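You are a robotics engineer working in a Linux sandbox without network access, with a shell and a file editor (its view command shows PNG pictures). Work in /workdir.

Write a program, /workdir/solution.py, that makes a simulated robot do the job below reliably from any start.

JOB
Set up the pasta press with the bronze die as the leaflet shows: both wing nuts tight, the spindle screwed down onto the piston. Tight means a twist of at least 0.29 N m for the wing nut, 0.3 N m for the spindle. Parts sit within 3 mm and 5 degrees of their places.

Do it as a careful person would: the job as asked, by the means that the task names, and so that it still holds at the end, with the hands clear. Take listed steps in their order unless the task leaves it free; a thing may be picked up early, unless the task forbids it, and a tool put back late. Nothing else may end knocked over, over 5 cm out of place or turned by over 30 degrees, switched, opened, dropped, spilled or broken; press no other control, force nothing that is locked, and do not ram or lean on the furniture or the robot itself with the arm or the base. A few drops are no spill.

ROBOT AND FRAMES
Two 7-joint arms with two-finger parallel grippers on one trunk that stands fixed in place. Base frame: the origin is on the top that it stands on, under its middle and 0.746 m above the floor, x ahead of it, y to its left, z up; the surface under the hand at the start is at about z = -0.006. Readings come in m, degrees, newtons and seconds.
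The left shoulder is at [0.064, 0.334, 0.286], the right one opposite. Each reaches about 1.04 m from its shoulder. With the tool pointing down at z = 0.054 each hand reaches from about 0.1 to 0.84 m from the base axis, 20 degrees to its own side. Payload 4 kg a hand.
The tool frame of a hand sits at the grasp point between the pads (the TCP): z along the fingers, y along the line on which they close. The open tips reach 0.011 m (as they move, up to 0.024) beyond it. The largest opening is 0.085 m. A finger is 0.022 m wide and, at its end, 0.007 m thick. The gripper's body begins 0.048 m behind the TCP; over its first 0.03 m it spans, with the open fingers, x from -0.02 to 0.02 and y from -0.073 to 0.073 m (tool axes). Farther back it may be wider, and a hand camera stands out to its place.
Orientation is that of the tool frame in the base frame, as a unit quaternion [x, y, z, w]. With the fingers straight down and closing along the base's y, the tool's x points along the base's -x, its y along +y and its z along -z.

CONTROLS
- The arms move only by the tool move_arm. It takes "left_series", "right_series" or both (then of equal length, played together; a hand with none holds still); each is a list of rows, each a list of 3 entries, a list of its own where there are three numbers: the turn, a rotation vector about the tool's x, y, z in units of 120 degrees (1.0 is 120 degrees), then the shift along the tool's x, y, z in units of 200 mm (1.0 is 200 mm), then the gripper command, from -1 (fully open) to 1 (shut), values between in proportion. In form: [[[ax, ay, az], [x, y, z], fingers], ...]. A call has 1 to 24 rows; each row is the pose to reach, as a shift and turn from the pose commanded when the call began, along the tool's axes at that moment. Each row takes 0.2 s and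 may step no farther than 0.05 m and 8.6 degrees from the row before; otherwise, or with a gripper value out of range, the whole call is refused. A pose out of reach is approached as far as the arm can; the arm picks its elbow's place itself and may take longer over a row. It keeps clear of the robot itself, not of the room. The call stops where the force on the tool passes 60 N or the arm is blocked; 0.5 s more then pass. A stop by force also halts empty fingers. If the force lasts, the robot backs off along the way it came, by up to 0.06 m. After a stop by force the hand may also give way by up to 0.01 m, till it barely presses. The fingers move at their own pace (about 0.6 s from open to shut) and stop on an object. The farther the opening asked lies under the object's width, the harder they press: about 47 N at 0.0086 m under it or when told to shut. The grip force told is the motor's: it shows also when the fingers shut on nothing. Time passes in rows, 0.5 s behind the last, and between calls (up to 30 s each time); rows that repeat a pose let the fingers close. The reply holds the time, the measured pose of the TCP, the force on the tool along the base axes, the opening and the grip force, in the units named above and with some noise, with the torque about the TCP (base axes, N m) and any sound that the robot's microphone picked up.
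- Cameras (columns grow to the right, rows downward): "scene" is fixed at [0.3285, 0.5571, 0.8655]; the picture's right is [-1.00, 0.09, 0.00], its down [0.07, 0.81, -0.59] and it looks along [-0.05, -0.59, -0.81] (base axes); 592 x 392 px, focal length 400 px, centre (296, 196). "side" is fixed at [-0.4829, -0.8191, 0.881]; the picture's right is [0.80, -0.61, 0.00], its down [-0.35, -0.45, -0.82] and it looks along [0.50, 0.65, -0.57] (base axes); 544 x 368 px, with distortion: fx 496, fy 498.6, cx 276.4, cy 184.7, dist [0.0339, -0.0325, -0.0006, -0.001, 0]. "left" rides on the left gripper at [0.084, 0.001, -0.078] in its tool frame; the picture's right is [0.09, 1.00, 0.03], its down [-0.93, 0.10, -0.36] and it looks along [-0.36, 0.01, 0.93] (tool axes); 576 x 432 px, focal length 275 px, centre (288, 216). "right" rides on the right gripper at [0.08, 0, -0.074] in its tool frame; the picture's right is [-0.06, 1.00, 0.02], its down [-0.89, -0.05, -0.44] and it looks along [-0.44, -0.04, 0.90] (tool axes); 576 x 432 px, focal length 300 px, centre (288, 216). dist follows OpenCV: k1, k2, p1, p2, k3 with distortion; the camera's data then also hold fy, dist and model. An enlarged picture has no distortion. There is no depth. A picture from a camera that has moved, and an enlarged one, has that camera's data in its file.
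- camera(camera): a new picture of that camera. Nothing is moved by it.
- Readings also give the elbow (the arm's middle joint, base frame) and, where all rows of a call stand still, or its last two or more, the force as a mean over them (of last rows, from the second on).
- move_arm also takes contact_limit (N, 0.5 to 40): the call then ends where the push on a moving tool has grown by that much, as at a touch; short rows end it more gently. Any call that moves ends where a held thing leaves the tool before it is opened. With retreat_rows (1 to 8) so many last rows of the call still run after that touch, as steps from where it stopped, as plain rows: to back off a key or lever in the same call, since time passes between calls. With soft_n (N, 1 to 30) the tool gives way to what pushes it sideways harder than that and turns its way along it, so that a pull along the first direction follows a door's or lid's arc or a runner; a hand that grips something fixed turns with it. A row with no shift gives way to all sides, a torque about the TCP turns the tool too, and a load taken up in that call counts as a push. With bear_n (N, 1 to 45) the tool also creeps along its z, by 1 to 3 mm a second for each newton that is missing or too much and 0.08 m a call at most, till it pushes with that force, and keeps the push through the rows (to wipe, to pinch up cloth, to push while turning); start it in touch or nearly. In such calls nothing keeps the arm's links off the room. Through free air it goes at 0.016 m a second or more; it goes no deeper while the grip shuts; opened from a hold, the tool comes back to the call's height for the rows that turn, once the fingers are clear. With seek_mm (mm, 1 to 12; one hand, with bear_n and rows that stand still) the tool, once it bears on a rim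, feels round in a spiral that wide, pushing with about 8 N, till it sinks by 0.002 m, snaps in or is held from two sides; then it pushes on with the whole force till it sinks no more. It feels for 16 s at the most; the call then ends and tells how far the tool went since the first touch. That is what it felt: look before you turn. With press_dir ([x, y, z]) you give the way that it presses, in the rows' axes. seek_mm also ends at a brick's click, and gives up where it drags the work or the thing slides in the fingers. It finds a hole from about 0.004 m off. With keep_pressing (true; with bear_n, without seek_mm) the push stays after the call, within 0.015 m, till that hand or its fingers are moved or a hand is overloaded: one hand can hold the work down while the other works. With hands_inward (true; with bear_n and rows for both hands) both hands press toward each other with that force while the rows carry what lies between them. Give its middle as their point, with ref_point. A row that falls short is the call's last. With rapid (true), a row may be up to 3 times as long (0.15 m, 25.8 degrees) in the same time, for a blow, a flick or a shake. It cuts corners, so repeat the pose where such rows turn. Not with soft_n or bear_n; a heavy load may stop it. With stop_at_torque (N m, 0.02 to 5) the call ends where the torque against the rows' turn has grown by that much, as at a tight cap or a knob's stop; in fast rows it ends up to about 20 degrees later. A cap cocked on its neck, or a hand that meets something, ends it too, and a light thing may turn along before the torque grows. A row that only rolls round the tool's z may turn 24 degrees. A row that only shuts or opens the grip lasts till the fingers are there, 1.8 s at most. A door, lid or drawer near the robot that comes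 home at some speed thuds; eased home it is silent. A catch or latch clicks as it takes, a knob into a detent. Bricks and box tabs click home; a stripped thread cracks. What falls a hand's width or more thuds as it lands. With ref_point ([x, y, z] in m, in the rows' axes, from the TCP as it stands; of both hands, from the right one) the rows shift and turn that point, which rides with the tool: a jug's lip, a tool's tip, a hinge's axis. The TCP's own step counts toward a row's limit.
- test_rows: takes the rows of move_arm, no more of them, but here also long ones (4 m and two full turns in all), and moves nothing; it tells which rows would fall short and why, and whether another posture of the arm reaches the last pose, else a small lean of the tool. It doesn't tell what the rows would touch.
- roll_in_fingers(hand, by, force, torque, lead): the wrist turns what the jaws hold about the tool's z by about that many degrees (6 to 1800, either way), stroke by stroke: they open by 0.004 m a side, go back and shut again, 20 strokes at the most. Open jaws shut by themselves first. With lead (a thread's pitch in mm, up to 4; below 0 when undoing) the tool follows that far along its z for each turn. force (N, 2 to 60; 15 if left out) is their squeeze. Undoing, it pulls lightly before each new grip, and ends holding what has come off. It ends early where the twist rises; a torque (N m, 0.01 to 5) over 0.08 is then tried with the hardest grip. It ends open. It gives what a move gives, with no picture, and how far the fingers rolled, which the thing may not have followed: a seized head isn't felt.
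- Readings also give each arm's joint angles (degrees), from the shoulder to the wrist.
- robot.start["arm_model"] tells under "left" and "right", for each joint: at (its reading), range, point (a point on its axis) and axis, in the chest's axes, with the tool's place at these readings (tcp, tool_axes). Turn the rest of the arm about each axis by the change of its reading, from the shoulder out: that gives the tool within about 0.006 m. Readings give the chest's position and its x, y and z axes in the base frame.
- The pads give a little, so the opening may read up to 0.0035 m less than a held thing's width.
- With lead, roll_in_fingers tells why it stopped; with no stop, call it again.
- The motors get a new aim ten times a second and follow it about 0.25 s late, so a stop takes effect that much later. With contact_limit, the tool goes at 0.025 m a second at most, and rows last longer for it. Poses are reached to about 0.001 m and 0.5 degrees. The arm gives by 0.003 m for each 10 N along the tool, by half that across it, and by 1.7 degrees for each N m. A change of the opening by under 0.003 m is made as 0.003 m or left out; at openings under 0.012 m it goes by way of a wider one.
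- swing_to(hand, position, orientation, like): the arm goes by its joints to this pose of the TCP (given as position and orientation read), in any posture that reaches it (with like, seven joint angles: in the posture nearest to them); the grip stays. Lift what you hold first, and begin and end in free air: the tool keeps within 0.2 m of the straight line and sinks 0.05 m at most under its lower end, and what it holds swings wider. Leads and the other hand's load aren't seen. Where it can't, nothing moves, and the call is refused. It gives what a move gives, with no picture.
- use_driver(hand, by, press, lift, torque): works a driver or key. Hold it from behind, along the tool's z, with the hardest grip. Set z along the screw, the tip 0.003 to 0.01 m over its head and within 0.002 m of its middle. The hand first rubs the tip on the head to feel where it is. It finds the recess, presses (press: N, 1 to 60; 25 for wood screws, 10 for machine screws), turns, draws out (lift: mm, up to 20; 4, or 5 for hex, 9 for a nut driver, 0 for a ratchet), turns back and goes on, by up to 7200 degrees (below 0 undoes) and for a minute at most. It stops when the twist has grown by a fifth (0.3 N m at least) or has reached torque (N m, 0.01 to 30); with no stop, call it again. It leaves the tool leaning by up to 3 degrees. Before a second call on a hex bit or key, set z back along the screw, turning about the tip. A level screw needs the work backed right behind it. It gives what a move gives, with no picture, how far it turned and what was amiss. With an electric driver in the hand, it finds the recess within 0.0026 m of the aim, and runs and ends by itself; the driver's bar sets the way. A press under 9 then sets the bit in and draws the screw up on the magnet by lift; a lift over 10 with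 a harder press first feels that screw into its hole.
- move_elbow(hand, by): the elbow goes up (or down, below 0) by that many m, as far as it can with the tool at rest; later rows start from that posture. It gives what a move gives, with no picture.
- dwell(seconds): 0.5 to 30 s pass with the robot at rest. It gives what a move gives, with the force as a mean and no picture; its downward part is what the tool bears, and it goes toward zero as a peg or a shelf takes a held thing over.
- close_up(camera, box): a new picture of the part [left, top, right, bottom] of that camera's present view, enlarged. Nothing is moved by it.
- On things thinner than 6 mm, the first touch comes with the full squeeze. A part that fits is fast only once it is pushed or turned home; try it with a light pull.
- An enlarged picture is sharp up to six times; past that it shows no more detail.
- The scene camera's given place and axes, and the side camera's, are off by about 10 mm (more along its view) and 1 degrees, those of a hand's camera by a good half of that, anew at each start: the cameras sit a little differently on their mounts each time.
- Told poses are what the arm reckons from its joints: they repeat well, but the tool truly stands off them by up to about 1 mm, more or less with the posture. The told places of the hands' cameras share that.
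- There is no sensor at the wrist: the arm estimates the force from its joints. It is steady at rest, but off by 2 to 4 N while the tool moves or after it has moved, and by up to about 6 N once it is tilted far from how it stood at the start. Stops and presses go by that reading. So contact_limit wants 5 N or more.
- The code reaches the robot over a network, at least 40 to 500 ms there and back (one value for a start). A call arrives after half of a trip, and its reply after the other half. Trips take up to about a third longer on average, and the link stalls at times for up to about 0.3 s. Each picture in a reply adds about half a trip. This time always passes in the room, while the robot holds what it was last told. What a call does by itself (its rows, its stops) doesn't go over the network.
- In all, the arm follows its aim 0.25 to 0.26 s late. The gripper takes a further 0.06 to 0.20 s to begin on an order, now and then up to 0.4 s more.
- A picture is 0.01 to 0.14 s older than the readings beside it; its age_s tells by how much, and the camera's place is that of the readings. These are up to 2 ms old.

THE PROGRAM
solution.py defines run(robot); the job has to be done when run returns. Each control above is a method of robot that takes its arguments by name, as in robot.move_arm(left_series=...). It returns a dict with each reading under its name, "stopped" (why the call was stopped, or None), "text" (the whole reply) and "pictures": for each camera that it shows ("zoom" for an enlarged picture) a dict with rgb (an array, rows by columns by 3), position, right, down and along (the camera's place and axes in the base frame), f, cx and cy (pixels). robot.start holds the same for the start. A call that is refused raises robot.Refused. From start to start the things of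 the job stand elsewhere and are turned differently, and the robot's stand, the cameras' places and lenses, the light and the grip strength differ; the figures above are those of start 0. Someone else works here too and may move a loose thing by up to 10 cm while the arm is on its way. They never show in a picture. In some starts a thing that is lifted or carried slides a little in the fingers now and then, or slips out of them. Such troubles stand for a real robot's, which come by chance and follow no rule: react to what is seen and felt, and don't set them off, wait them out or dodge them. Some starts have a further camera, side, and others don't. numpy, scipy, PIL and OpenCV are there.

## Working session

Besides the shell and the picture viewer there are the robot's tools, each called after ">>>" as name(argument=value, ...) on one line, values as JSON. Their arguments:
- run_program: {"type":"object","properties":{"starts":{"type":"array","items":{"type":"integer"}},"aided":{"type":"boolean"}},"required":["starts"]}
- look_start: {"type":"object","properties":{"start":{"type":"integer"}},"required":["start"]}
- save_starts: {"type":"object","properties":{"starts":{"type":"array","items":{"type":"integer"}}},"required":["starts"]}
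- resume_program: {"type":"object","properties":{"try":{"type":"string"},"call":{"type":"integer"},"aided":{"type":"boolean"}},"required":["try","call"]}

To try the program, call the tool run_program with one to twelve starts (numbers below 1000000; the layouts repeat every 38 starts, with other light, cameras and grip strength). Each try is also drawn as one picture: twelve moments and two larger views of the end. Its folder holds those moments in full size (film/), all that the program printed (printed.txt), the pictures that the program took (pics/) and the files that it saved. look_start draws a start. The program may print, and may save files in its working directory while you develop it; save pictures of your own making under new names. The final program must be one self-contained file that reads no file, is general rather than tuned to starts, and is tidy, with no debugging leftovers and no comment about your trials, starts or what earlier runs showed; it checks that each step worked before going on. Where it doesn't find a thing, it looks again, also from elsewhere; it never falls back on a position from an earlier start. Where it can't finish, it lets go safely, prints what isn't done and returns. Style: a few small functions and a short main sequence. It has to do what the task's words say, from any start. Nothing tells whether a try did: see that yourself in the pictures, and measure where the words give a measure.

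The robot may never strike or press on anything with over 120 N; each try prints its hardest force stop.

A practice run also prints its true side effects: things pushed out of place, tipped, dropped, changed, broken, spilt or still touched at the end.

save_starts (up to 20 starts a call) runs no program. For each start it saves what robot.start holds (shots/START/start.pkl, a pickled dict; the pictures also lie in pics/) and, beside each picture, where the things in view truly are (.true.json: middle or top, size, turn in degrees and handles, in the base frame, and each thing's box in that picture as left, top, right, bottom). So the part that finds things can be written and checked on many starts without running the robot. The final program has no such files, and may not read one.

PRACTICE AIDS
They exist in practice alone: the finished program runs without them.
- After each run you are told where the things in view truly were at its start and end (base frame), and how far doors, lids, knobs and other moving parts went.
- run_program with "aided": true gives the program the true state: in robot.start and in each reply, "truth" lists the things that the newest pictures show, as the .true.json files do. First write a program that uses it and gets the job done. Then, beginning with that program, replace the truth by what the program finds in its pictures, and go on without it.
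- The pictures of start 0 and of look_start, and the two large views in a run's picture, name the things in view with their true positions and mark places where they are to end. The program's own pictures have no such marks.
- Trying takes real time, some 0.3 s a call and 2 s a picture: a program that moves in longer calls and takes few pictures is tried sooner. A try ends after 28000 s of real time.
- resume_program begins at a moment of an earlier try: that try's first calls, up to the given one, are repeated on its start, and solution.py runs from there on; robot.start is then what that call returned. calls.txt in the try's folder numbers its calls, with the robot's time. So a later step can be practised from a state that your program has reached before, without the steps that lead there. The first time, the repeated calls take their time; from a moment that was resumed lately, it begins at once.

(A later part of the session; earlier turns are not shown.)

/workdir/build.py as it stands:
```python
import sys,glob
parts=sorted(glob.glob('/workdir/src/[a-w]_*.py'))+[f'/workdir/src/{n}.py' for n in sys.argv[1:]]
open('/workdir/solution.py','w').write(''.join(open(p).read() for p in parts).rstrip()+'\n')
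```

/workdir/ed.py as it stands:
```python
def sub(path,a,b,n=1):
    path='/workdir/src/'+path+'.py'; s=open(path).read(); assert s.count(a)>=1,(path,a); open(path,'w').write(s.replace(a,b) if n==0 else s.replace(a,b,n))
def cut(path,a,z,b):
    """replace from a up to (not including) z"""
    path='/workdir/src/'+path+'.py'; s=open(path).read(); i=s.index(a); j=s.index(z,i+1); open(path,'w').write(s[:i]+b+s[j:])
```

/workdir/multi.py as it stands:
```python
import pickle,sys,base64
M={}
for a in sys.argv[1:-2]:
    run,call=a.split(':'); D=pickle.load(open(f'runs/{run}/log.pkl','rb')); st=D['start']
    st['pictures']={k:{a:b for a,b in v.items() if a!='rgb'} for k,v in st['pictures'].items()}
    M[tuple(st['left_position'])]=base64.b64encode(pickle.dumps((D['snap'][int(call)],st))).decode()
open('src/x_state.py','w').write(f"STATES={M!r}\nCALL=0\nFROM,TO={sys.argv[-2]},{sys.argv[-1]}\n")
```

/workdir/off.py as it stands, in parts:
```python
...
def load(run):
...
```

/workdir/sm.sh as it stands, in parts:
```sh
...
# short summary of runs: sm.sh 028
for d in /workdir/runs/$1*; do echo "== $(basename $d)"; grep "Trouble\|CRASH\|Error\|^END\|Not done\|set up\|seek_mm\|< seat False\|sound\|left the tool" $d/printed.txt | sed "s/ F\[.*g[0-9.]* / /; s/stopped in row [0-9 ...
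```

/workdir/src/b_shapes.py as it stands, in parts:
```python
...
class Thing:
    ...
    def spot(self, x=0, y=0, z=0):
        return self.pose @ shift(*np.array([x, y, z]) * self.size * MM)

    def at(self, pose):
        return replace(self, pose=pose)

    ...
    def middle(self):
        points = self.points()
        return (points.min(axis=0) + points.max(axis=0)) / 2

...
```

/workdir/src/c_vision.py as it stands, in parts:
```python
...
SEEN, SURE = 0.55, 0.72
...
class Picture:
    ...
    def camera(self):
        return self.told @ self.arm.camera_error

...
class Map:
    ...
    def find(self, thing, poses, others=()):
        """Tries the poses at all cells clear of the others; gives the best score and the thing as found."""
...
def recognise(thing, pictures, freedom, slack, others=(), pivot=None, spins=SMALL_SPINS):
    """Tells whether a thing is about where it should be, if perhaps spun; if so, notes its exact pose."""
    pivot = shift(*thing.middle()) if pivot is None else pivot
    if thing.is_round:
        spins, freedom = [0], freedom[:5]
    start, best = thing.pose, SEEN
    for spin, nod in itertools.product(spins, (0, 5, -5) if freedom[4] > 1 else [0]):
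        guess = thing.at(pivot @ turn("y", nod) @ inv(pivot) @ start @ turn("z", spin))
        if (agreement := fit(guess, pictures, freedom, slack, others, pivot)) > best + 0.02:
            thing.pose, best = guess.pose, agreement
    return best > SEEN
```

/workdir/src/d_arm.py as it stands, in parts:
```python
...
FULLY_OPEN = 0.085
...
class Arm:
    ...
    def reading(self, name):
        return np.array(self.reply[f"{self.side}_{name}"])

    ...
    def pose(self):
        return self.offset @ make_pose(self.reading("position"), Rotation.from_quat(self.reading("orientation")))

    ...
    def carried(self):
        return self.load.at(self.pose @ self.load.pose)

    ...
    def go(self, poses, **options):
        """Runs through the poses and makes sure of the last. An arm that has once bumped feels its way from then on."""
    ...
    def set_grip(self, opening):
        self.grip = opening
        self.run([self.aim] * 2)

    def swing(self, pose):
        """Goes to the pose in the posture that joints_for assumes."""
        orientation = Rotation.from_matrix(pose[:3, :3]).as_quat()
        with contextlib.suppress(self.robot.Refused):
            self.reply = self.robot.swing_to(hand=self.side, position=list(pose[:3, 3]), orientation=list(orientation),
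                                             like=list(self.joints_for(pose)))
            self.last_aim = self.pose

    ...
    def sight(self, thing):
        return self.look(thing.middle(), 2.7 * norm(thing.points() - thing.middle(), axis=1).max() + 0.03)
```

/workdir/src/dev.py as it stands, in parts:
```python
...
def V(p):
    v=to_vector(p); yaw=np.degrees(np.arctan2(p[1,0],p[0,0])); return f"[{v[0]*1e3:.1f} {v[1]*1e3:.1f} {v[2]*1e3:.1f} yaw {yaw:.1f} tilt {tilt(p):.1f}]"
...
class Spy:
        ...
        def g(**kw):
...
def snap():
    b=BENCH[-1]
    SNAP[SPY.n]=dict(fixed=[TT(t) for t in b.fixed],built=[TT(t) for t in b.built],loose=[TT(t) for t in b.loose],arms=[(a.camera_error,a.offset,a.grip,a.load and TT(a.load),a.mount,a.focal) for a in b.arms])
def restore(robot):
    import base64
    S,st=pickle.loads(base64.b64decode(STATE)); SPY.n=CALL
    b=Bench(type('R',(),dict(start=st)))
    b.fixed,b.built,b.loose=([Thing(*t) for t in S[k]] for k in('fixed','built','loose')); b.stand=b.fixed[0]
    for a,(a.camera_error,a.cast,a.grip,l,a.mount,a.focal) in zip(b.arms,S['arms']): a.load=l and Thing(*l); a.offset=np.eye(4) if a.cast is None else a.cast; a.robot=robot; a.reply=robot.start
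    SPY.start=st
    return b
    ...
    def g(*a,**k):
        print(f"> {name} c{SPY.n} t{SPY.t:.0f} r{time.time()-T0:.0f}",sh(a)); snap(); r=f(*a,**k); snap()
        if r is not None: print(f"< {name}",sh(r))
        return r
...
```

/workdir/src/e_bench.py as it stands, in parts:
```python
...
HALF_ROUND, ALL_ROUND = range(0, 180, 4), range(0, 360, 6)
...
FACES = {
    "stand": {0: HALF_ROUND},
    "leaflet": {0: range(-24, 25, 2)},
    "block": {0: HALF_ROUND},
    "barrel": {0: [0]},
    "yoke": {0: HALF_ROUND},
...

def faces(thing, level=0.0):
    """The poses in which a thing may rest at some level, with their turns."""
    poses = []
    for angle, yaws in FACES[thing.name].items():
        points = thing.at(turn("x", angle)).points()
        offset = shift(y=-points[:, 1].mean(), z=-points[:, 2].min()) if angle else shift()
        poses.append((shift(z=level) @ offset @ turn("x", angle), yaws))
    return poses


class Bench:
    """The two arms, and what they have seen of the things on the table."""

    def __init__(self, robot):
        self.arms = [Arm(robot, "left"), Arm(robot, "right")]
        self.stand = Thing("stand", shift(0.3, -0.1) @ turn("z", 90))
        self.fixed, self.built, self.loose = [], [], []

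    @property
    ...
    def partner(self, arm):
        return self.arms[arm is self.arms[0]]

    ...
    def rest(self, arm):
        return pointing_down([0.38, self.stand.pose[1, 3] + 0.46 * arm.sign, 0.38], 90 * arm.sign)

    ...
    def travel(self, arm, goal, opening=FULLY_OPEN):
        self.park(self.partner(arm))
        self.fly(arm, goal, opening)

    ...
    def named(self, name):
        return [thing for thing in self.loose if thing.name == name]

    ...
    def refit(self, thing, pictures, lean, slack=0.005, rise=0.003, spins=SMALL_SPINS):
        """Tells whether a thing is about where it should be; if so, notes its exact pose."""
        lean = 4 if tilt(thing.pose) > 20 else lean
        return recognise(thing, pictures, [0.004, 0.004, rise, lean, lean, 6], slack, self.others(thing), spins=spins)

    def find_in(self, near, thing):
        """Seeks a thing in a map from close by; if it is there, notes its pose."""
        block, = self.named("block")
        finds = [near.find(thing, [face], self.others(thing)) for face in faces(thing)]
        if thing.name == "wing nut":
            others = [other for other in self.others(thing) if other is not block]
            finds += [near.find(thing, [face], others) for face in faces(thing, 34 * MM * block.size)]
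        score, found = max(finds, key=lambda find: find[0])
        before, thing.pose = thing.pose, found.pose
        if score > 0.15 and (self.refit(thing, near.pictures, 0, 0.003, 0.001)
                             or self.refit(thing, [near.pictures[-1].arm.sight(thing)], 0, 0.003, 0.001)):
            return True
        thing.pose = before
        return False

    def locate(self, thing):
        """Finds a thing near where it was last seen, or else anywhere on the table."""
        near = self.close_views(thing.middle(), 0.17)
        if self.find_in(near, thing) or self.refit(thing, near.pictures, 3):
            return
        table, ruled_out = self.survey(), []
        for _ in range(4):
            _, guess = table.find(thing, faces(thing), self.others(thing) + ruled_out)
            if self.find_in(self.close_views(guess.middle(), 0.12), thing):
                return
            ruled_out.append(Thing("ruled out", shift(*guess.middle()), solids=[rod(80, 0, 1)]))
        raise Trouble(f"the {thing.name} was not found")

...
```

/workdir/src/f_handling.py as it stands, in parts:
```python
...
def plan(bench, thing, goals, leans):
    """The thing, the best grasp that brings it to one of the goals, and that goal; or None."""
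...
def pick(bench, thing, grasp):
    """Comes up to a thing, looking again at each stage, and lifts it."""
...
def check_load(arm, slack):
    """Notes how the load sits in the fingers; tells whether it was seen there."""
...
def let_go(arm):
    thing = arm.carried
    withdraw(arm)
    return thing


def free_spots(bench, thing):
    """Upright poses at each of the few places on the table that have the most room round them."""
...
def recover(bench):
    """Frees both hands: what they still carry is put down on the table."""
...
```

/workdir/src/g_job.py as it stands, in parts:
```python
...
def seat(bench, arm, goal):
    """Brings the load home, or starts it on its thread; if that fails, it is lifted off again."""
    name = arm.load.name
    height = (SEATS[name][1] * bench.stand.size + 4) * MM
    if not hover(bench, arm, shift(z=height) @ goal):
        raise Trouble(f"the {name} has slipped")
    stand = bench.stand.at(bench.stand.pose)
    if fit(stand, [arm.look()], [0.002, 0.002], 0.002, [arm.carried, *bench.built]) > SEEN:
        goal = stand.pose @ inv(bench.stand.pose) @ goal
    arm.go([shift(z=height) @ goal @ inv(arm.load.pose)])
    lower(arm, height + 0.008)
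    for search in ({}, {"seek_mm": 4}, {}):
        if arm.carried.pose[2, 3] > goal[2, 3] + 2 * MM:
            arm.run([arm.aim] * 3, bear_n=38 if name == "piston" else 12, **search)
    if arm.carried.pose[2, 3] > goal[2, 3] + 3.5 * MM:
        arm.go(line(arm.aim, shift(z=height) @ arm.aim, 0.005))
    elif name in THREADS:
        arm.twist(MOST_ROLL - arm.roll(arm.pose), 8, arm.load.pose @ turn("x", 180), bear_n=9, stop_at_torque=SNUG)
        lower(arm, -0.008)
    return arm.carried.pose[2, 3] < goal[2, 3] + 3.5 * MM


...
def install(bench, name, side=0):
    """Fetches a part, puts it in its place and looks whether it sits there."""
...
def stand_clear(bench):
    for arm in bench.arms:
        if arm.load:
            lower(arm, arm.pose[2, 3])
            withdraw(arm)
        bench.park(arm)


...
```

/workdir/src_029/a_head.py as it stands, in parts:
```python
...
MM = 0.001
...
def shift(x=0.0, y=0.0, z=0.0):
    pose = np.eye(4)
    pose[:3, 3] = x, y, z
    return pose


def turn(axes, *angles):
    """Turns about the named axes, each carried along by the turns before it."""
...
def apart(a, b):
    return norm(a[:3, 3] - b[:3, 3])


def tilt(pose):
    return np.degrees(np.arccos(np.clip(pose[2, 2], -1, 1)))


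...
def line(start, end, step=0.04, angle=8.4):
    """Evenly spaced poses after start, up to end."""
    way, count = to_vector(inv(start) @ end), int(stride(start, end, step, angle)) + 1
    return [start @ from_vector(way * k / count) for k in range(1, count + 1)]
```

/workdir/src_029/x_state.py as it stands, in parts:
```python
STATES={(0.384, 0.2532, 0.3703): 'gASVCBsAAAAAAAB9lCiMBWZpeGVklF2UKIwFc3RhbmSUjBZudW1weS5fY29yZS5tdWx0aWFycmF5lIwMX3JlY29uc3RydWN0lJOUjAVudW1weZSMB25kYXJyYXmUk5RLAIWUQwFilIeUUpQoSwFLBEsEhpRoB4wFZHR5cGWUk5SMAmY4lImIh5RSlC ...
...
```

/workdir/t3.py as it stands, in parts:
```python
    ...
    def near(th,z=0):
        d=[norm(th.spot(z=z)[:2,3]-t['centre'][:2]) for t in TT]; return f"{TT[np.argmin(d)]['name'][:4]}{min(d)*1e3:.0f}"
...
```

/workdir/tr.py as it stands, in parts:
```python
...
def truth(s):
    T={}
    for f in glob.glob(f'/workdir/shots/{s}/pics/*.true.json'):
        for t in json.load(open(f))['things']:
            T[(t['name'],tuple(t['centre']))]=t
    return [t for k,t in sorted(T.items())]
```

```bash
cd /workdir && ls runs/032_start13 && cat tr.py && python3 tr.py 13 | head -20; awk '/> install.*barrel/{p=1} /> install.*yoke/{p=0} p' runs/032_start13/printed.txt | grep -v "find \|stand p" | cut -c1-170 | head -70
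```

```text
calls.txt
film
film.png
log.pkl
pics
printed.txt
solution.py
import json,glob
def truth(s):
    T={}
    for f in glob.glob(f'/workdir/shots/{s}/pics/*.true.json'):
        for t in json.load(open(f))['things']:
            T[(t['name'],tuple(t['centre']))]=t
    return [t for k,t in sorted(T.items())]
> install c166 t215 r229  barrel
> pick c167 t215 r231  barrel[37.1 149.1 -10.1 yaw 0.0 tilt 0.0] grasp right w53 [0.0 0.0 73.9 yaw 90.0 tilt 180.0]
   fit#27 barrel p[34] q=0.89 [38.1 151.5 -10.2 yaw 0.0 tilt 0.0] moved [ 1.   2.4 -0.1] s=0.953
   fit#28 barrel p[35] q=0.87 [38.0 151.4 -10.4 yaw 0.0 tilt 0.0] moved [-0.1 -0.1 -0.2] s=0.953
   c175 t229 r {'contact_limit': 8} [38.1 151.8 63.6 yaw 90.0 tilt 179.6] F[0.1, 0.3, -0.1] T[-0.13, -0.03, 0.12] w65.3 g0.1  
   fit#29 barrel p[36] q=0.93 [37.0 151.3 30.1 yaw -0.0 tilt 0.2] moved [-0.8 -0.2  0.1] s=0.953
   fit#30 barrel p[36] q=0.93 [37.0 151.3 30.1 yaw 0.0 tilt 0.2] moved [-0.8 -5.3 -0.1] s=0.953
   fit#31 barrel p[36] q=0.93 [37.0 151.3 30.1 yaw -0.0 tilt 0.2] moved [-0.8  4.8 -0.2] s=0.953
> seat c178 t232 r244   [297.1 -6.9 43.2 yaw -30.4 tilt 0.0]
   fit#32 barrel p[37] q=0.92 [296.8 -7.3 75.4 yaw -30.2 tilt 0.1] moved [ 0.1 -0.2 -0.6] s=0.953
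   fit#33 barrel p[37] q=0.93 [296.8 -7.3 75.3 yaw -30.2 tilt 0.1] moved [-2.5 -4.6 -0.7] s=0.953
   fit#34 barrel p[37] q=0.92 [296.8 -7.3 75.4 yaw -30.2 tilt 0.0] moved [ 2.6  4.2 -0.8] s=0.953
   fit#35 barrel p[38] q=0.93 [296.8 -6.5 56.0 yaw -30.2 tilt 0.1] moved [0.1 0.2 0.4] s=0.953
   fit#36 barrel p[38] q=0.94 [296.8 -6.4 56.0 yaw -30.2 tilt 0.1] moved [-2.5 -4.2  0.2] s=0.953
   fit#37 barrel p[38] q=0.93 [296.8 -6.5 56.1 yaw -30.2 tilt 0.1] moved [2.7 4.7 0.1] s=0.953
   c186 t245 r {'contact_limit': 8} [297.8 -5.9 118.2 yaw 59.8 tilt 179.7] F[-0.3, -0.9, -2.4] T[0.23, 0.04, 0.18] w52.4 g57.3 stopped in row 14 (right hand): the force o
< seat True
> let_go c186 t245 r260 
< let_go barrel[296.9 -6.5 42.9 yaw -30.2 tilt 0.2]
   fit#39 barrel p[40, 41] q=0.90 [297.5 -6.4 43.5 yaw -30.4 tilt 0.2] moved [0.4 0.6 0.2] s=0.953
   fit#40 barrel p[40, 41] q=0.90 [297.6 -6.4 43.5 yaw -30.4 tilt 0.3] moved [3.6 0.6 0.1] s=0.953
   fit#41 barrel p[40, 41] q=0.90 [297.4 -6.4 43.5 yaw -30.4 tilt 0.2] moved [-2.8  0.6  0.1] s=0.953
> install c199 t261 r273  piston
> pick c203 t270 r282  piston[313.1 97.1 -10.1 yaw 0.0 tilt 0.0] grasp left w13 [0.0 -0.0 44.4 yaw -60.0 tilt 180.0]
   fit#42 piston p[42] q=0.86 [312.6 96.1 -10.0 yaw 0.0 tilt 0.0] moved [-0.5 -0.9  0.1] s=0.953
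   fit#43 piston p[43] q=0.84 [312.4 96.2 -10.1 yaw 0.0 tilt 0.0] moved [-0.3  0.1 -0. ] s=0.953
   c212 t283 l {'contact_limit': 8} [311.9 96.9 34.4 yaw -60.3 tilt 180.0] F[0.7, -0.4, 0.8] T[-0.01, 0.16, 0.13] w25.6 g0.1  
   fit#44 piston p[44] q=0.82 [312.0 96.6 30.4 yaw 0.0 tilt 0.8] moved [0.1 0.1 0.3] s=0.953
   fit#45 piston p[44] q=0.82 [311.9 96.6 30.2 yaw -0.0 tilt 0.5] moved [-1.   2.  -0.1] s=0.953
   fit#46 piston p[44] q=0.81 [312.0 96.6 30.6 yaw 0.0 tilt 1.1] moved [ 1.2 -1.8  0.4] s=0.953
> seat c215 t286 r296   [297.1 -6.9 92.8 yaw -0.4 tilt 0.0]
   fit#47 piston p[45] q=0.86 [297.0 -7.3 140.1 yaw -0.6 tilt 0.1] moved [-0.2  0.5 -0.1] s=0.953
   fit#48 piston p[45] q=0.86 [297.0 -7.3 139.9 yaw -0.6 tilt 0.3] moved [-1.3  2.4 -0.4] s=0.953
   fit#49 piston p[45] q=0.85 [297.0 -7.3 140.2 yaw -0.6 tilt 0.3] moved [ 0.9 -1.4  0.1] s=0.953
   fit#50 piston p[46] q=0.87 [297.3 -7.5 120.0 yaw -0.6 tilt 0.2] moved [ 0.3 -0.2  0.3] s=0.953
   fit#51 piston p[46] q=0.87 [297.3 -7.5 119.8 yaw -0.6 tilt 0.3] moved [-0.8  1.7  0. ] s=0.953
   fit#52 piston p[46] q=0.86 [297.3 -7.5 120.1 yaw -0.6 tilt 0.3] moved [ 1.3 -2.1  0.4] s=0.953
   c223 t297 l {'contact_limit': 8} [296.6 -6.6 154.6 yaw -60.8 tilt 179.0] F[0.5, -0.5, -1.6] T[-0.15, 0.03, -0.02] w13.2 g54.4 stopped in row 12 (left hand): the force 
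   c224 t298 l {'bear_n': 38} [296.9 -6.8 150.4 yaw -60.8 tilt 179.0] F[-4.0, 5.5, 25.8] T[0.12, 0.18, 0.04] w13.2 g54.3  
   c225 t315 l {'bear_n': 38, 'seek_mm': 4} [293.5 -7.4 150.8 yaw -59.5 tilt 178.3] F[7.3, 1.5, 9.7] T[0.09, -0.31, -0.14] w13.2 g54.3  {'the left tool went since the fir
   c226 t316 l {'bear_n': 38} [294.6 -7.1 146.6 yaw -60.2 tilt 178.2] F[6.0, 7.1, 29.9] T[0.13, -0.1, 0.16] w13.2 g54.4  
   SHORT c227 left want [294.4 -7.7 174.1 yaw -59.9 tilt 178.4] is [290.8 -7.0 157.0 yaw -60.4 tilt 178.7] q[ 41.  25. -20. 107.  12.  49.  -7.] model[ 56.  23.   0. 108.
   SHORT c228 left want [294.4 -7.7 174.1 yaw -59.9 tilt 178.4] is [291.6 -8.6 173.3 yaw -60.5 tilt 179.1] q[ 40.  24. -21. 105.  10.  52.  -5.] model[ 55.  22.   0. 106.
< seat False
> seat c229 t320 r342   [297.1 -6.9 92.8 yaw -0.4 tilt 0.0]
   fit#54 piston p[48] q=0.88 [295.9 -4.7 137.7 yaw -0.4 tilt 0.6] moved [-0.6  1.7 -2.4] s=0.953
   fit#55 piston p[48] q=0.88 [295.9 -4.8 137.6 yaw -0.4 tilt 0.7] moved [-1.6  3.5 -2.7] s=0.953
   fit#56 piston p[48] q=0.87 [295.8 -4.7 137.8 yaw -0.4 tilt 0.7] moved [ 0.4 -0.2 -2.4] s=0.953
   fit#57 piston p[49] q=0.88 [296.8 -6.5 119.6 yaw -0.4 tilt 0.3] moved [ 0.   0.3 -0.5] s=0.953
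   fit#58 piston p[49] q=0.88 [296.8 -6.6 119.5 yaw -0.4 tilt 0.5] moved [-1.1  2.3 -0.7] s=0.953
   fit#59 piston p[49] q=0.88 [296.8 -6.5 119.8 yaw -0.4 tilt 0.4] moved [ 1.2 -1.8 -0.6] s=0.953
   c239 t331 l {'contact_limit': 8} [297.1 -8.4 155.1 yaw -60.6 tilt 178.8] F[-0.5, 0.4, -1.3] T[-0.12, 0.04, 0.08] w13.2 g54.9 stopped in row 13 (left hand): the force o
   c240 t332 l {'bear_n': 38} [297.0 -7.6 144.7 yaw -60.6 tilt 178.8] F[-2.0, 4.4, 12.3] T[0.14, 0.19, 0.18] w13.2 g54.5  
   c241 t350 l {'bear_n': 38, 'seek_mm': 4} [296.7 -8.6 144.9 yaw -61.2 tilt 178.9] F[1.4, 0.9, 3.0] T[-0.12, 0.05, -0.01] w13.2 g54.2  {'the left tool went since the fir
   c242 t351 l {'bear_n': 38} [296.9 -7.6 142.1 yaw -60.3 tilt 178.8] F[-2.3, 7.6, 29.4] T[0.41, 0.06, 0.07] w13.2 g54.8  
< seat True
> let_go c242 t351 r383 
   SHORT c244 left want [296.7 -6.5 187.1 yaw -60.3 tilt 178.9] is [295.8 -7.4 173.1 yaw -59.7 tilt 178.8] q[ 39.  24. -21. 105.  10.  52.  -4.] model[ 54.  22.   0. 106.
< let_go piston[296.4 -6.7 95.0 yaw -0.0 tilt 0.1]
   fit#61 piston p[51, 52] q=0.82 [296.6 -8.5 97.8 yaw -0.4 tilt 1.1] moved [-0.4 -1.5  5. ] s=0.953
   fit#62 piston p[51, 52] q=0.82 [296.4 -8.5 97.8 yaw -0.4 tilt 1.4] moved [ 0.9 -1.5  4.9] s=0.953
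   fit#63 piston p[51, 52] q=0.82 [296.8 -8.5 97.8 yaw -0.4 tilt 0.8] moved [-1.8 -1.5  4.9] s=0.953
Trouble: the piston is not seated
> recover c256 t369 r397 
   fit#64 piston p[53, 54] q=0.16 [230.8 -43.2 -10.6 yaw 0.0 tilt 0.0] moved [-2.5  3.9 -0.5] s=0.953
   fit#65 piston p[55] q=0.12 [233.7 -45.9 -10.2 yaw 0.0 tilt 0.0] moved [ 0.3  1.2 -0. ] s=0.953
   fit#66 piston p[53, 54] q=0.74 [295.9 -9.8 96.4 yaw -0.4 tilt 2.4] moved [-0.7 -1.4 -1.4] s=0.953
   fit#67 piston p[53, 54] q=0.73 [295.5 -9.8 96.3 yaw -0.5 tilt 2.9] moved [ 0.4 -1.4 -1.6] s=0.953
   fit#68 piston p[53, 54] q=0.73 [297.7 -7.3 96.8 yaw -0.5 tilt 2.6] moved [-0.4  1.2 -1. ] s=0.953
> install c271 t390 r412  piston
```

```bash
cd /workdir; cat > src/x_exp.py <<'E'
def run(robot):
    bench=restore(robot); arm=bench.arms[0]; arm.last_aim=arm.pose
    goal=bench.stand.spot(0,0,108)
    H=lambda s:print('##',s,'high',round((arm.carried.pose[2,3]-goal[2,3])*1e3,1),V(arm.carried.pose),arm.reading('wrist_force'),arm.reading('torque'))
    def tru():
        r=robot.camera(camera='left'); print('##    ',[(t['name'],t['centre'],{k:v for k,v in t.items() if 'turn' in k or 'tilt' in k}) for t in r['truth'] if t['name'] in('piston','loaded barrel')])
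    check_load(arm,.003); H('start'); tru()
    top=arm.carried.pose
    for yaw in (4,8,12,0):
        arm.go([top@turn('z',yaw)@inv(arm.load.pose)])
        arm.run(line(arm.aim, shift(z=-.03) @ arm.aim, 1.3 * MM), contact_limit=5); H(f'yaw {yaw}'); tru()
        arm.run(line(arm.aim, top@turn('z',yaw)@inv(arm.load.pose),.002)); tru(); check_load(arm,.003)
E
python3 build.py x_state x_exp dev
```

```text
(no output)
```

>>> resume_program(try="032_start13", call=222, aided=true)

```text
start 13: the program ran to its end; ended at 320 s after 26 calls; force stops 0; side effects: press piston is still touched; picture: runs/035_start13/film.png
truly, at the start (base frame, m): bronze die middle [0.298, 0.335, -0.003], turned -44.0 degrees; loaded barrel middle [0.039, 0.151, 0.026], turned 129.0 degrees; piston middle [0.313, 0.096, 0.007], turned 103.0 degrees; yoke middle [0.396, -0.095, 0.004], turned -147.0 degrees; wing nut middle [0.365, -0.247, 0.033], turned 40.0 degrees; wing nut middle [0.345, -0.313, 0.033], turned -41.0 degrees; spindle middle [0.24, -0.179, 0.0], turned -112.0 degrees; steel ribbon die middle [0.34, 0.208, -0.003], turned -34.0 degrees; parts block middle [0.383, -0.245, 0.01], turned -106.0 degrees; leaflet middle [0.631, 0.019, 0.116], turned -95.0 degrees
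truly, at the end (base frame, m): bronze die middle [0.297, -0.007, 0.045], turned -74.0 degrees; loaded barrel middle [0.297, -0.007, 0.086], turned 95.0 degrees; piston middle [0.298, -0.008, 0.137], turned 103.0 degrees; yoke middle [0.396, -0.095, 0.004], turned -147.0 degrees; wing nut middle [0.365, -0.247, 0.033], turned 40.0 degrees; wing nut middle [0.345, -0.313, 0.033], turned -41.0 degrees; spindle middle [0.24, -0.179, 0.0], turned -112.0 degrees; steel ribbon die middle [0.34, 0.208, -0.003], turned -34.0 degrees; parts block middle [0.383, -0.245, 0.01], turned -106.0 degrees; leaflet middle [0.631, 0.019, 0.116], turned -95.0 degrees; flour bag middle [0.651, -0.407, 0.096]; flour bag middle [0.687, -0.545, 0.096]
```

```bash
cd /workdir && grep "^##\|Error\|CRASH\|Trouble" $(ls -d runs/* | tail -1)/printed.txt | cut -c1-250
```

```text
## start high 26.5 [297.2 -7.6 119.4 yaw -0.6 tilt 0.7] [0.2 0.8 1. ] [-0.29  0.16  0.09]
##     [('loaded barrel', [0.297, -0.006, 0.08], {'tilt': 0}), ('piston', [0.298, -0.008, 0.137], {'tilt': 1})]
## yaw 4 high 20.3 [297.2 -7.8 113.2 yaw 3.6 tilt 0.7] [ 0.9 -0.1  1.9] [0.01 0.17 0.12]
##     [('loaded barrel', [0.298, -0.007, 0.08], {'tilt': 0}), ('piston', [0.298, -0.008, 0.13], {'tilt': 1})]
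##     [('loaded barrel', [0.297, -0.007, 0.085], {'tilt': 0}), ('piston', [0.298, -0.008, 0.135], {'tilt': 1})]
## yaw 8 high 19.9 [297.0 -7.8 112.7 yaw 7.4 tilt 1.0] [ 0.1 -0.8 -0.5] [0.02 0.07 0.03]
##     [('loaded barrel', [0.297, -0.007, 0.08], {'tilt': 0}), ('piston', [0.298, -0.008, 0.13], {'tilt': 1})]
##     [('loaded barrel', [0.297, -0.007, 0.086], {'tilt': 0}), ('piston', [0.297, -0.008, 0.137], {'tilt': 0})]
## yaw 12 high 20.0 [296.7 -7.2 112.8 yaw 11.5 tilt 0.4] [-0.4 -0.7 -1.9] [ 0.03 -0.04  0.07]
##     [('loaded barrel', [0.297, -0.007, 0.08], {'tilt': 0}), ('piston', [0.297, -0.008, 0.131], {'tilt': 0})]
##     [('loaded barrel', [0.297, -0.007, 0.086], {'tilt': 0}), ('piston', [0.297, -0.008, 0.137], {'tilt': 0})]
## yaw 0 high 19.4 [297.3 -7.7 112.2 yaw -0.6 tilt 0.8] [ 0.4 -1.1 -1.2] [-0.17  0.24  0.15]
##     [('loaded barrel', [0.298, -0.008, 0.08], {'tilt': 0}), ('piston', [0.298, -0.008, 0.131], {'tilt': 1})]
##     [('loaded barrel', [0.297, -0.007, 0.087], {'tilt': 0}), ('piston', [0.298, -0.008, 0.137], {'tilt': 1})]
```

```bash
cd /workdir; cat > t_yaw.py <<'E'
import glob,re,numpy as np
from tr import truth
R=[]
for d in sorted(glob.glob('runs/02[89]*')+glob.glob('runs/03[0-2]*')):
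    s=int(d.split('start')[1]); t=open(d+'/printed.txt').read()
    T={x['name']:x for x in truth(s)}
    def yaws(name):
        m=re.search(r'> install[^\n]* '+name+r'.*?> seat.*?contact_limit[^\n]*',t,re.S)
        if not m: return
        L=re.findall(r'contact_limit.: 8} \[.*? yaw ([-\d.]+).*?g[\d.]+ ?(?:stopped in row (\d+))?',m[0])
        if len(L)!=2: return
        return float(L[1][0])-float(L[0][0]),int(L[1][1] or 99)
    b,p=yaws('barrel'),yaws('piston')
    if not(b and p and 'piston' in T and 'loaded barrel' in T): continue
    k=[k for k in T['piston'] if 'yaw' in k or 'turn' in k or 'deg' in k][0]
    rel=(T['piston'][k]+p[0]-T['loaded barrel'][k]-b[0])%360
    R.append((rel,p[1]>=23)); print(d,round(rel,1),p[1],T['piston']['size'])
R=np.array(R,float)
for N in (8,10,12,14,16,18,20,24,28,32,36,40,48,64,96):
    z=np.exp(1j*np.radians(R[:,0])*N); print(N,round(abs((z*(R[:,1]-R[:,1].mean())).sum())/len(R)/R[:,1].std(),2))
E
python3 t_yaw.py
```

```text
runs/028_start0 320.0 24 [0.044, 0.044, 0.034]
runs/028_start5 262.2 11 [0.045, 0.045, 0.035]
runs/029_start0 251.4 24 [0.044, 0.044, 0.034]
runs/029_start1 348.7 12 [0.047, 0.047, 0.037]
runs/029_start8 306.1 9 [0.047, 0.047, 0.037]
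runs/029_start9 157.1 24 [0.043, 0.043, 0.033]
runs/031_start11 83.4 11 [0.046, 0.046, 0.036]
runs/031_start12 67.1 10 [0.043, 0.043, 0.034]
runs/031_start13 350.1 11 [0.044, 0.044, 0.034]
runs/031_start3 203.1 24 [0.043, 0.043, 0.034]
runs/031_start5 246.4 24 [0.045, 0.045, 0.035]
runs/031_start9 220.2 19 [0.043, 0.043, 0.033]
runs/032_start12 140.1 8 [0.043, 0.043, 0.034]
runs/032_start13 3.7 12 [0.044, 0.044, 0.034]
runs/032_start15 332.7 24 [0.045, 0.045, 0.035]
runs/032_start16 333.0 9 [0.044, 0.044, 0.034]
runs/032_start17 279.1 24 [0.047, 0.047, 0.036]
runs/032_start18 336.2 24 [0.044, 0.044, 0.034]
8 0.49
10 0.09
12 0.22
14 0.25
16 0.37
18 0.29
20 0.18
24 0.15
28 0.21
32 0.28
36 0.1
40 0.06
48 0.12
64 0.2
96 0.1
```

```bash
cd /workdir && cat > src/x_exp.py <<'E'
def run(robot):
    bench=restore(robot); arm=bench.arms[0]; arm.last_aim=arm.pose
    goal=bench.stand.spot(0,0,108)
    H=lambda s:print('##',s,'high',round((arm.carried.pose[2,3]-goal[2,3])*1e3,1),V(arm.carried.pose),arm.reading('wrist_force'),arm.reading('torque'))
    def tru():
        r=robot.camera(camera='left'); print('##    ',[(t['name'],t['centre'],{k:v for k,v in t.items() if 'yaw' in k or 'tilt' in k}) for t in r['truth'] if t['name'] in('piston','loaded barrel')])
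    H('start'); tru()
    for k in range(3):
        arm.run([arm.aim]*20,bear_n=42); H('push'); tru()
    for k in range(3):
        arm.run([arm.aim]*2); H('rest')
    arm.run([arm.aim]*5,bear_n=3); H('bear3')
    arm.run([arm.aim]*2); H('rest')
    let_go(arm); print('##',V(arm.pose)); tru()
E
python3 build.py x_state x_exp dev
```

```text
(no output)
```

>>> resume_program(try="032_start13", call=223, aided=true)

```text
start 13: the program ran to its end; ended at 322 s after 15 calls; force stops 0; side effects: none; picture: runs/036_start13/film.png
truly, at the start (base frame, m): bronze die middle [0.298, 0.335, -0.003], turned -44.0 degrees; loaded barrel middle [0.039, 0.151, 0.026], turned 129.0 degrees; piston middle [0.313, 0.096, 0.007], turned 103.0 degrees; yoke middle [0.396, -0.095, 0.004], turned -147.0 degrees; wing nut middle [0.365, -0.247, 0.033], turned 40.0 degrees; wing nut middle [0.345, -0.313, 0.033], turned -41.0 degrees; spindle middle [0.24, -0.179, 0.0], turned -112.0 degrees; steel ribbon die middle [0.34, 0.208, -0.003], turned -34.0 degrees; parts block middle [0.383, -0.245, 0.01], turned -106.0 degrees; leaflet middle [0.631, 0.019, 0.116], turned -95.0 degrees
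truly, at the end (base frame, m): loaded barrel middle [0.298, -0.008, 0.08], turned 99.0 degrees; piston middle [0.298, -0.008, 0.11], turned 103.0 degrees; yoke middle [0.396, -0.095, 0.004], turned -147.0 degrees; wing nut middle [0.365, -0.247, 0.033], turned 40.0 degrees; wing nut middle [0.345, -0.313, 0.033], turned -41.0 degrees; spindle middle [0.24, -0.179, 0.0], turned -112.0 degrees; steel ribbon die middle [0.34, 0.208, -0.003], turned -34.0 degrees; parts block middle [0.383, -0.245, 0.01], turned -106.0 degrees; leaflet middle [0.631, 0.019, 0.116], turned -95.0 degrees; flour bag middle [0.651, -0.407, 0.096]; flour bag middle [0.687, -0.545, 0.096]
```

```bash
cd /workdir && grep "^##\|Error\|CRASH\|Trouble\|SHORT" $(ls -d runs/* | tail -1)/printed.txt | cut -c1-250
```

```text
## start high 17.4 [297.1 -7.4 110.2 yaw -0.6 tilt 0.1] [ 0.5 -0.5 -1.6] [-0.15  0.03 -0.02]
##     [('loaded barrel', [0.297, -0.007, 0.08], {'yaw': 99.0, 'tilt': 0}), ('piston', [0.297, -0.008, 0.127], {'yaw': 103.0, 'tilt': 1})]
## push high 0.2 [297.8 -8.4 93.0 yaw -0.6 tilt 0.2] [-6.7  8.6 41.3] [0.42 0.18 0.03]
##     [('loaded barrel', [0.298, -0.008, 0.08], {'yaw': 99.0, 'tilt': 0}), ('piston', [0.298, -0.008, 0.11], {'yaw': 103.0, 'tilt': 0})]
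## push high 0.2 [297.9 -8.5 93.0 yaw -0.6 tilt 0.3] [-6.7  9.  40.9] [0.3  0.16 0.26]
##     [('loaded barrel', [0.298, -0.008, 0.08], {'yaw': 99.0, 'tilt': 0}), ('piston', [0.298, -0.008, 0.11], {'yaw': 103.0, 'tilt': 0})]
## push high 0.2 [297.9 -8.5 93.0 yaw -0.6 tilt 0.3] [-7.   9.2 40.9] [0.26 0.1  0.23]
##     [('loaded barrel', [0.298, -0.008, 0.08], {'yaw': 99.0, 'tilt': 0}), ('piston', [0.298, -0.008, 0.11], {'yaw': 103.0, 'tilt': 0})]
## rest high 0.2 [297.8 -8.6 93.0 yaw -0.6 tilt 0.4] [-7.1  9.3 40.7] [0.25 0.09 0.2 ]
## rest high 0.2 [297.8 -8.5 93.0 yaw -0.6 tilt 0.4] [-6.9  9.6 41.3] [0.17 0.29 0.1 ]
## rest high 0.2 [297.8 -8.6 93.0 yaw -0.6 tilt 0.4] [-7.2  9.6 41.6] [ 0.2   0.25 -0.02]
## bear3 high 0.2 [297.9 -8.5 93.0 yaw -0.6 tilt 0.2] [-0.8 -0.4  3.3] [-0.01 -0.07  0.11]
## rest high 0.2 [297.9 -8.5 93.0 yaw -0.6 tilt 0.2] [-0.8 -0.5  3.3] [ 0.   -0.07  0.11]
## [296.6 -6.8 181.1 yaw -60.8 tilt 178.8]
##     [('loaded barrel', [0.298, -0.008, 0.08], {'yaw': 99.0, 'tilt': 0}), ('piston', [0.298, -0.008, 0.11], {'yaw': 103.0, 'tilt': 0})]
```

```bash
cd /workdir; python3 - <<'E'
from ed import *
sub('g_job','''            arm.run([arm.aim] * 3, bear_n=38 if name == "piston" else 12, **search)
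''','''            arm.run([arm.aim] * 24, bear_n=44 if name == "piston" else 12, **search)
            arm.run([arm.aim] * 6, bear_n=6)
''')
E
for r in runs/02[4-9]* runs/03[0-2]*; do echo "$(basename $r): $(awk '/^> (pick|seat|put_down|install)/{last=$2; if($2=="install")n=$6" "$7; if($2=="pick")k++} /Trouble.*(left the tool|leaves|slipped|held)/{printf "[%s pick#%d in %s] ", n,k,last}' $r/printed.txt)"; done | grep "\["; grep -h Trouble runs/03[0-2]*/printed.txt | cut -c1-150 | sed 's/row [0-9]*/row/' | sort | uniq -c; python3 - <<'E'
import os
from tr import truth
import collections
C=collections.Counter()
for s in os.listdir('shots'):
    for t in truth(s): C[t['name'],t.get('tilt')]+=1
print(len(os.listdir('shots')),C)
E
```

```text
028_start1: [bronze die pick#2 in seat] 
028_start5: [spindle  pick#9 in pick] 
029_start0: [barrel  pick#2 in seat] [barrel  pick#3 in pick] [wing nut pick#8 in seat] 
029_start1: [yoke  pick#5 in pick] [wing nut pick#9 in put_down] 
029_start10: [piston  pick#5 in seat] 
029_start4: [piston  pick#4 in pick] [yoke  pick#6 in pick] 
029_start7: [barrel  pick#2 in pick] 
030_start12: [ pick#1 in put_down] 
031_start12: [yoke  pick#4 in pick] 
032_start14: [barrel  pick#2 in seat] 
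032_start15: [spindle  pick#8 in put_down] 
032_start17: [yoke  pick#4 in put_down] 
      1 Trouble: the barrel is no longer where it was
      5 Trouble: the barrel was not found
      3 Trouble: the bronze die is no longer where it was
      2 Trouble: the left arm fell short
      7 Trouble: the left arm stopped: stopped in row (left hand): the force on the tool changed by as much as was asked; the commanded pose now lies on the
      1 Trouble: the left arm stopped: stopped in row (left hand): the force on the tool passed its limit at 76 N (the readings are from after the stop); th
      3 Trouble: the left arm stopped: stopped in row (left hand): the held thing left the tool; the commanded pose is now the measured one
      5 Trouble: the piston cannot be gripped
      1 Trouble: the piston does not go home
      4 Trouble: the piston is no longer where it was
      1 Trouble: the piston is not seated
      1 Trouble: the right arm fell short
      1 Trouble: the right arm finds no clear way
      6 Trouble: the right arm stopped: stopped in row (right hand): the force on the tool changed by as much as was asked; the commanded pose now lies on t
      2 Trouble: the right arm stopped: stopped in row (right hand): the held thing left the tool; the commanded pose is now the measured one
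      4 Trouble: the spindle is no longer where it was
      5 Trouble: the spindle was not found
40 Counter({('wing nut', 0): 80, ('bronze die', 0): 40, ('leaflet', 0): 40, ('loaded barrel', 0): 40, ('parts block', 0): 40, ('piston', 0): 40, ('steel ribbon die', 0): 40, ('yoke', 0): 40, ('spindle', 86): 34, ('flour bag', None): 17, ('flour bag', 0): 13, ('spindle', 0): 6, ('almond biscuit bag', 0): 1})
```

```bash
cd /workdir && python3 - <<'E'
from ed import *
# vision: agreement as result, round only when upright
sub('c_vision','''    """Tells whether a thing is about where it should be, if perhaps spun; if so, notes its exact pose."""
    pivot = shift(*thing.middle()) if pivot is None else pivot
    if thing.is_round:
''','''    """Notes the exact pose of a thing that is about where it should be, if perhaps spun; gives the agreement, or 0."""
    pivot = shift(*thing.middle()) if pivot is None else pivot
    if thing.is_round and tilt(inv(pivot) @ thing.pose) < 20:
''')
sub('c_vision','    return best > SEEN\n','    return best if best > SEEN else 0.0\n')
cut('e_bench','\n\ndef faces(','class Bench','''
# The further tilts at which it may come to rest after a fall.
FALLEN = {"barrel": [92], "piston": [125], "yoke": [114, 90], "wing nut": [121, 90], "spindle": [180]}


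def resting(thing, angle):
    """The pose of a thing that lies on the ground at that tilt."""
    points = thing.at(turn("x", angle)).points()
    return shift(y=-points[:, 1].mean(), z=-points[:, 2].min()) @ turn("x", angle) if angle else shift()


def faces(thing, fallen=False):
    """The poses in which a thing may rest, with their turns."""
    more = dict.fromkeys(FALLEN.get(thing.name, []) if fallen else [], ALL_ROUND)
    return [(resting(thing, angle), yaws) for angle, yaws in (FACES[thing.name] | more).items()]


''')
cut('e_bench','    def find_in(','    def locate(','''    def find_in(self, near, thing):
        """Seeks a thing in a map from close by; if it is there, notes its pose."""
        block, = self.named("block")
        finds = [near.find(thing, [face], self.others(thing)) for face in faces(thing, fallen=True)]
        if thing.name == "wing nut":
            others = [other for other in self.others(thing) if other is not block]
            finds.append(near.find(thing, [(shift(z=34 * MM * block.size), HALF_ROUND)], others))
        best = 0, thing.pose
        for score, found in sorted(finds, key=lambda find: -find[0]):
            if score > max(best[0], 0.15):
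                thing.pose = found.pose
                agreement = (self.refit(thing, near.pictures, 0, 0.003, 0.001)
                             or self.refit(thing, [near.pictures[-1].arm.sight(thing)], 0, 0.003, 0.001))
                best = max(best, (score * agreement ** 2, thing.pose), key=lambda sighting: sighting[0])
        thing.pose = best[1]
        return best[0] > 0

''')
sub('e_bench','table.find(thing, faces(thing), self.others(thing) + ruled_out)','table.find(thing, faces(thing, fallen=True), self.others(thing) + ruled_out)')
E
for s in 12 16 17 18; do grep -m1 "> install" runs/032_start$s/printed.txt; done; python3 - <<'E'
from tr import truth
print(truth(16)[0])
E
```

```text
> install c134 t182 r171  bronze die
> install c127 t155 r146  bronze die
> install c121 t169 r178  bronze die
> install c125 t143 r158  bronze die
{'name': 'bronze die', 'centre': [0.226, 0.265, 0.003], 'size': [0.047, 0.047, 0.013], 'yaw': 132.0, 'tilt': 0, 'foot_top_z': [-0.003, 0.01], 'box': [368, 0, 409, 37]}
```

```bash
cd /workdir && cat > src/x_jump.py <<'E'
def run(robot):
    global STATE
    STATE=STATES[min(STATES,key=lambda k:norm(np.array(k)-robot.start['left_position']))]
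    bench=restore(robot)
    for arm in bench.arms: arm.swing(bench.rest(arm))
    def tru(arm,name):
        r=robot.camera(camera=arm.side); print('##  truth',[(t['centre'],t['yaw'],t['tilt'],t['foot_top_z']) for t in r['truth'] if name in t['name']])
    for name in ('piston','wing nut','yoke','barrel'):
        for lean in (0,25,45,55):
            try:
                thing=bench.named(name)[-1]
                move=next(filter(None,(plan(bench,thing,[shift(z=.13)@p@turn('x',lean) for p in up],range(-20,21,20)) for up in free_spots(bench,thing))),None)
                if not move: print('## no plan',name,lean); continue
                _,grasp,goal=move; arm=grasp.arm
                pick(bench,thing,grasp)
                bench.travel(arm,goal@inv(arm.load.pose))
                arm.set_grip(FULLY_OPEN); arm.run([arm.aim]*15)
                recover(bench); thing=bench.named(name)[-1]
                print('## dropped',name,lean,'c',SPY.n)
                try: bench.locate(thing)
                finally: tru(arm if apart(arm.pose,bench.rest(arm))>.03 else bench.partner(arm),name)
                print('##  found',thing.middle().round(3),V(thing.pose),'c',SPY.n); snap()
                if tilt(thing.pose)>20: break
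            except Trouble as t:
                print('## Trouble:',str(t)[:100])
                try:
                    recover(bench)
                    for thing in bench.named(name): bench.locate(thing)
                except Trouble as t: print('## Trouble:',str(t)[:100]); break
    try: stand_clear(bench)
    except Trouble as t: print('Trouble:',t)
    snap(); print('## last call',SPY.n)
E
python3 multi.py 032_start12:134 032_start16:127 032_start17:121 032_start18:125 0 0 && python3 build.py x_state x_jump dev
```

```text
(no output)
```

>>> run_program(starts=[12,16,17,18], aided=true)

```text
start 12: the program ran to its end; ended at 619 s after 402 calls; force stops 0; side effects: press yoke was dropped, not set down; picture: runs/037_start12/film.png
truly, at the start (base frame, m): bronze die middle [0.393, -0.128, -0.002], turned 83.0 degrees; loaded barrel middle [0.273, 0.074, 0.027], turned 166.0 degrees; piston middle [0.211, 0.163, 0.009], turned -84.0 degrees; yoke middle [0.105, -0.144, 0.006], turned 62.0 degrees; wing nut middle [0.282, -0.41, 0.034], turned -97.0 degrees; wing nut middle [0.268, -0.481, 0.034], turned -152.0 degrees; spindle middle [0.444, -0.336, 0.002], turned -165.0 degrees; leaflet middle [0.623, -0.094, 0.122], turned -92.0 degrees; steel ribbon die middle [0.354, -0.051, -0.002], turned -40.0 degrees; flour bag middle [0.647, -0.577, 0.089], turned -85.0 degrees; parts block middle [0.26, -0.405, 0.011], turned -78.0 degrees; flour bag middle [0.691, -0.729, 0.089], turned -101.0 degrees
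truly, at the end (base frame, m): bronze die middle [0.393, -0.128, -0.002], turned 83.0 degrees; loaded barrel middle [0.123, -0.034, 0.019], turned -56.0 degrees; piston middle [0.296, 0.268, 0.009], turned -77.0 degrees; yoke middle [0.386, 0.017, 0.01], turned 168.0 degrees; wing nut middle [0.282, -0.409, 0.034], turned -97.0 degrees; wing nut middle [0.452, 0.187, 0.0], turned -29.0 degrees; spindle middle [0.444, -0.336, 0.002], turned -165.0 degrees; flour bag middle [0.647, -0.577, 0.089], turned -85.0 degrees; flour bag middle [0.691, -0.729, 0.089], turned -101.0 degrees

start 16: the program ran to its end; ended at 478 s after 316 calls; force stops 0; side effects: press barrel was dropped, not set down; press yoke was dropped, not set down; picture: runs/037_start16/film.png
truly, at the start (base frame, m): bronze die middle [0.226, 0.265, 0.003], turned 132.0 degrees; loaded barrel middle [0.475, 0.365, 0.033], turned 138.0 degrees; piston middle [0.337, -0.045, 0.014], turned 21.0 degrees; yoke middle [0.4, -0.008, 0.011], turned 101.0 degrees; wing nut middle [0.401, -0.224, 0.04], turned -90.0 degrees; wing nut middle [0.382, -0.262, 0.04], turned -9.0 degrees; spindle middle [0.171, -0.187, 0.007], turned -135.0 degrees; leaflet middle [0.586, 0.076, 0.139], turned -94.0 degrees; steel ribbon die middle [0.393, 0.185, 0.003], turned -83.0 degrees; parts block middle [0.382, -0.222, 0.017], turned -82.0 degrees
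truly, at the end (base frame, m): bronze die middle [0.226, 0.265, 0.003], turned 132.0 degrees; loaded barrel middle [0.367, 0.316, 0.024], turned 147.0 degrees; piston middle [0.114, 0.141, 0.014], turned 123.0 degrees; yoke middle [0.402, 0.008, 0.017], turned 44.0 degrees; wing nut middle [0.401, -0.224, 0.04], turned -90.0 degrees; wing nut middle [0.46, 0.203, 0.005], turned 4.0 degrees; spindle middle [0.171, -0.187, 0.007], turned -135.0 degrees; flour bag middle [0.624, -0.409, 0.102]; flour bag middle [0.582, -0.565, 0.102]; parts block middle [0.382, -0.222, 0.017], turned -82.0 degrees

start 17: the program ran to its end; ended at 592 s after 353 calls; force stops 0; side effects: press piston was dropped, not set down; picture: runs/037_start17/film.png
truly, at the start (base frame, m): bronze die middle [0.534, 0.292, -0.002], turned 165.0 degrees; loaded barrel middle [0.274, 0.154, 0.029], turned -12.0 degrees; piston middle [0.343, 0.194, 0.009], turned -78.0 degrees; yoke middle [0.205, -0.371, 0.006], turned 112.0 degrees; wing nut middle [0.367, -0.289, 0.037], turned -86.0 degrees; wing nut middle [0.38, -0.364, 0.037], turned 161.0 degrees; spindle middle [0.512, -0.363, 0.002], turned -144.0 degrees; steel ribbon die middle [0.404, 0.105, -0.002], turned -131.0 degrees; leaflet middle [0.588, -0.018, 0.122], turned -103.0 degrees; parts block middle [0.371, -0.301, 0.012], turned -96.0 degrees; flour bag middle [0.678, -0.462, 0.091]
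truly, at the end (base frame, m): bronze die middle [0.534, 0.292, -0.002], turned 165.0 degrees; loaded barrel middle [0.236, 0.302, 0.02], turned 4.0 degrees; piston middle [0.442, 0.025, 0.009], turned 122.0 degrees; yoke middle [0.205, -0.371, 0.006], turned 112.0 degrees; wing nut middle [0.367, -0.289, 0.037], turned -86.0 degrees; wing nut middle [0.041, -0.1, -0.001], turned -52.0 degrees; spindle middle [0.512, -0.363, 0.002], turned -144.0 degrees; flour bag middle [0.649, -0.612, 0.091]; flour bag middle [0.678, -0.462, 0.091]; parts block middle [0.371, -0.301, 0.012], turned -96.0 degrees

start 18: the program ran to its end; ended at 856 s after 577 calls; force stops 0; side effects: press barrel was dropped, not set down; press yoke was dropped, not set down; press piston was dropped, not set down; picture: runs/037_start18/film.png
truly, at the start (base frame, m): bronze die middle [0.179, -0.07, 0.005], turned -135.0 degrees; loaded barrel middle [0.163, 0.077, 0.034], turned -53.0 degrees; piston middle [0.1, 0.178, 0.015], turned -77.0 degrees; yoke middle [0.178, -0.198, 0.012], turned 55.0 degrees; wing nut middle [0.283, -0.283, 0.041], turned -104.0 degrees; wing nut middle [0.331, -0.335, 0.041], turned 64.0 degrees; spindle middle [0.397, -0.065, 0.009], turned -114.0 degrees; leaflet middle [0.59, -0.023, 0.141], turned -100.0 degrees; flour bag middle [0.618, -0.444, 0.095], turned -115.0 degrees; steel ribbon die middle [0.338, 0.16, 0.005], turned -63.0 degrees; parts block middle [0.294, -0.276, 0.018], turned -74.0 degrees; flour bag middle [0.596, -0.614, 0.095], turned -117.0 degrees
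truly, at the end (base frame, m): bronze die middle [0.179, -0.07, 0.005], turned -135.0 degrees; loaded barrel middle [0.045, 0.218, 0.026], turned 55.0 degrees; piston middle [0.24, 0.285, 0.015], turned -137.0 degrees; yoke middle [0.464, 0.023, 0.012], turned -91.0 degrees; wing nut middle [0.283, -0.283, 0.041], turned -104.0 degrees; wing nut middle [0.429, 0.149, 0.006], turned -4.0 degrees; spindle middle [0.398, -0.066, 0.009], turned -111.0 degrees; flour bag middle [0.618, -0.444, 0.095], turned -115.0 degrees; flour bag middle [0.596, -0.614, 0.095], turned -117.0 degrees; parts block middle [0.294, -0.276, 0.018], turned -74.0 degrees
```

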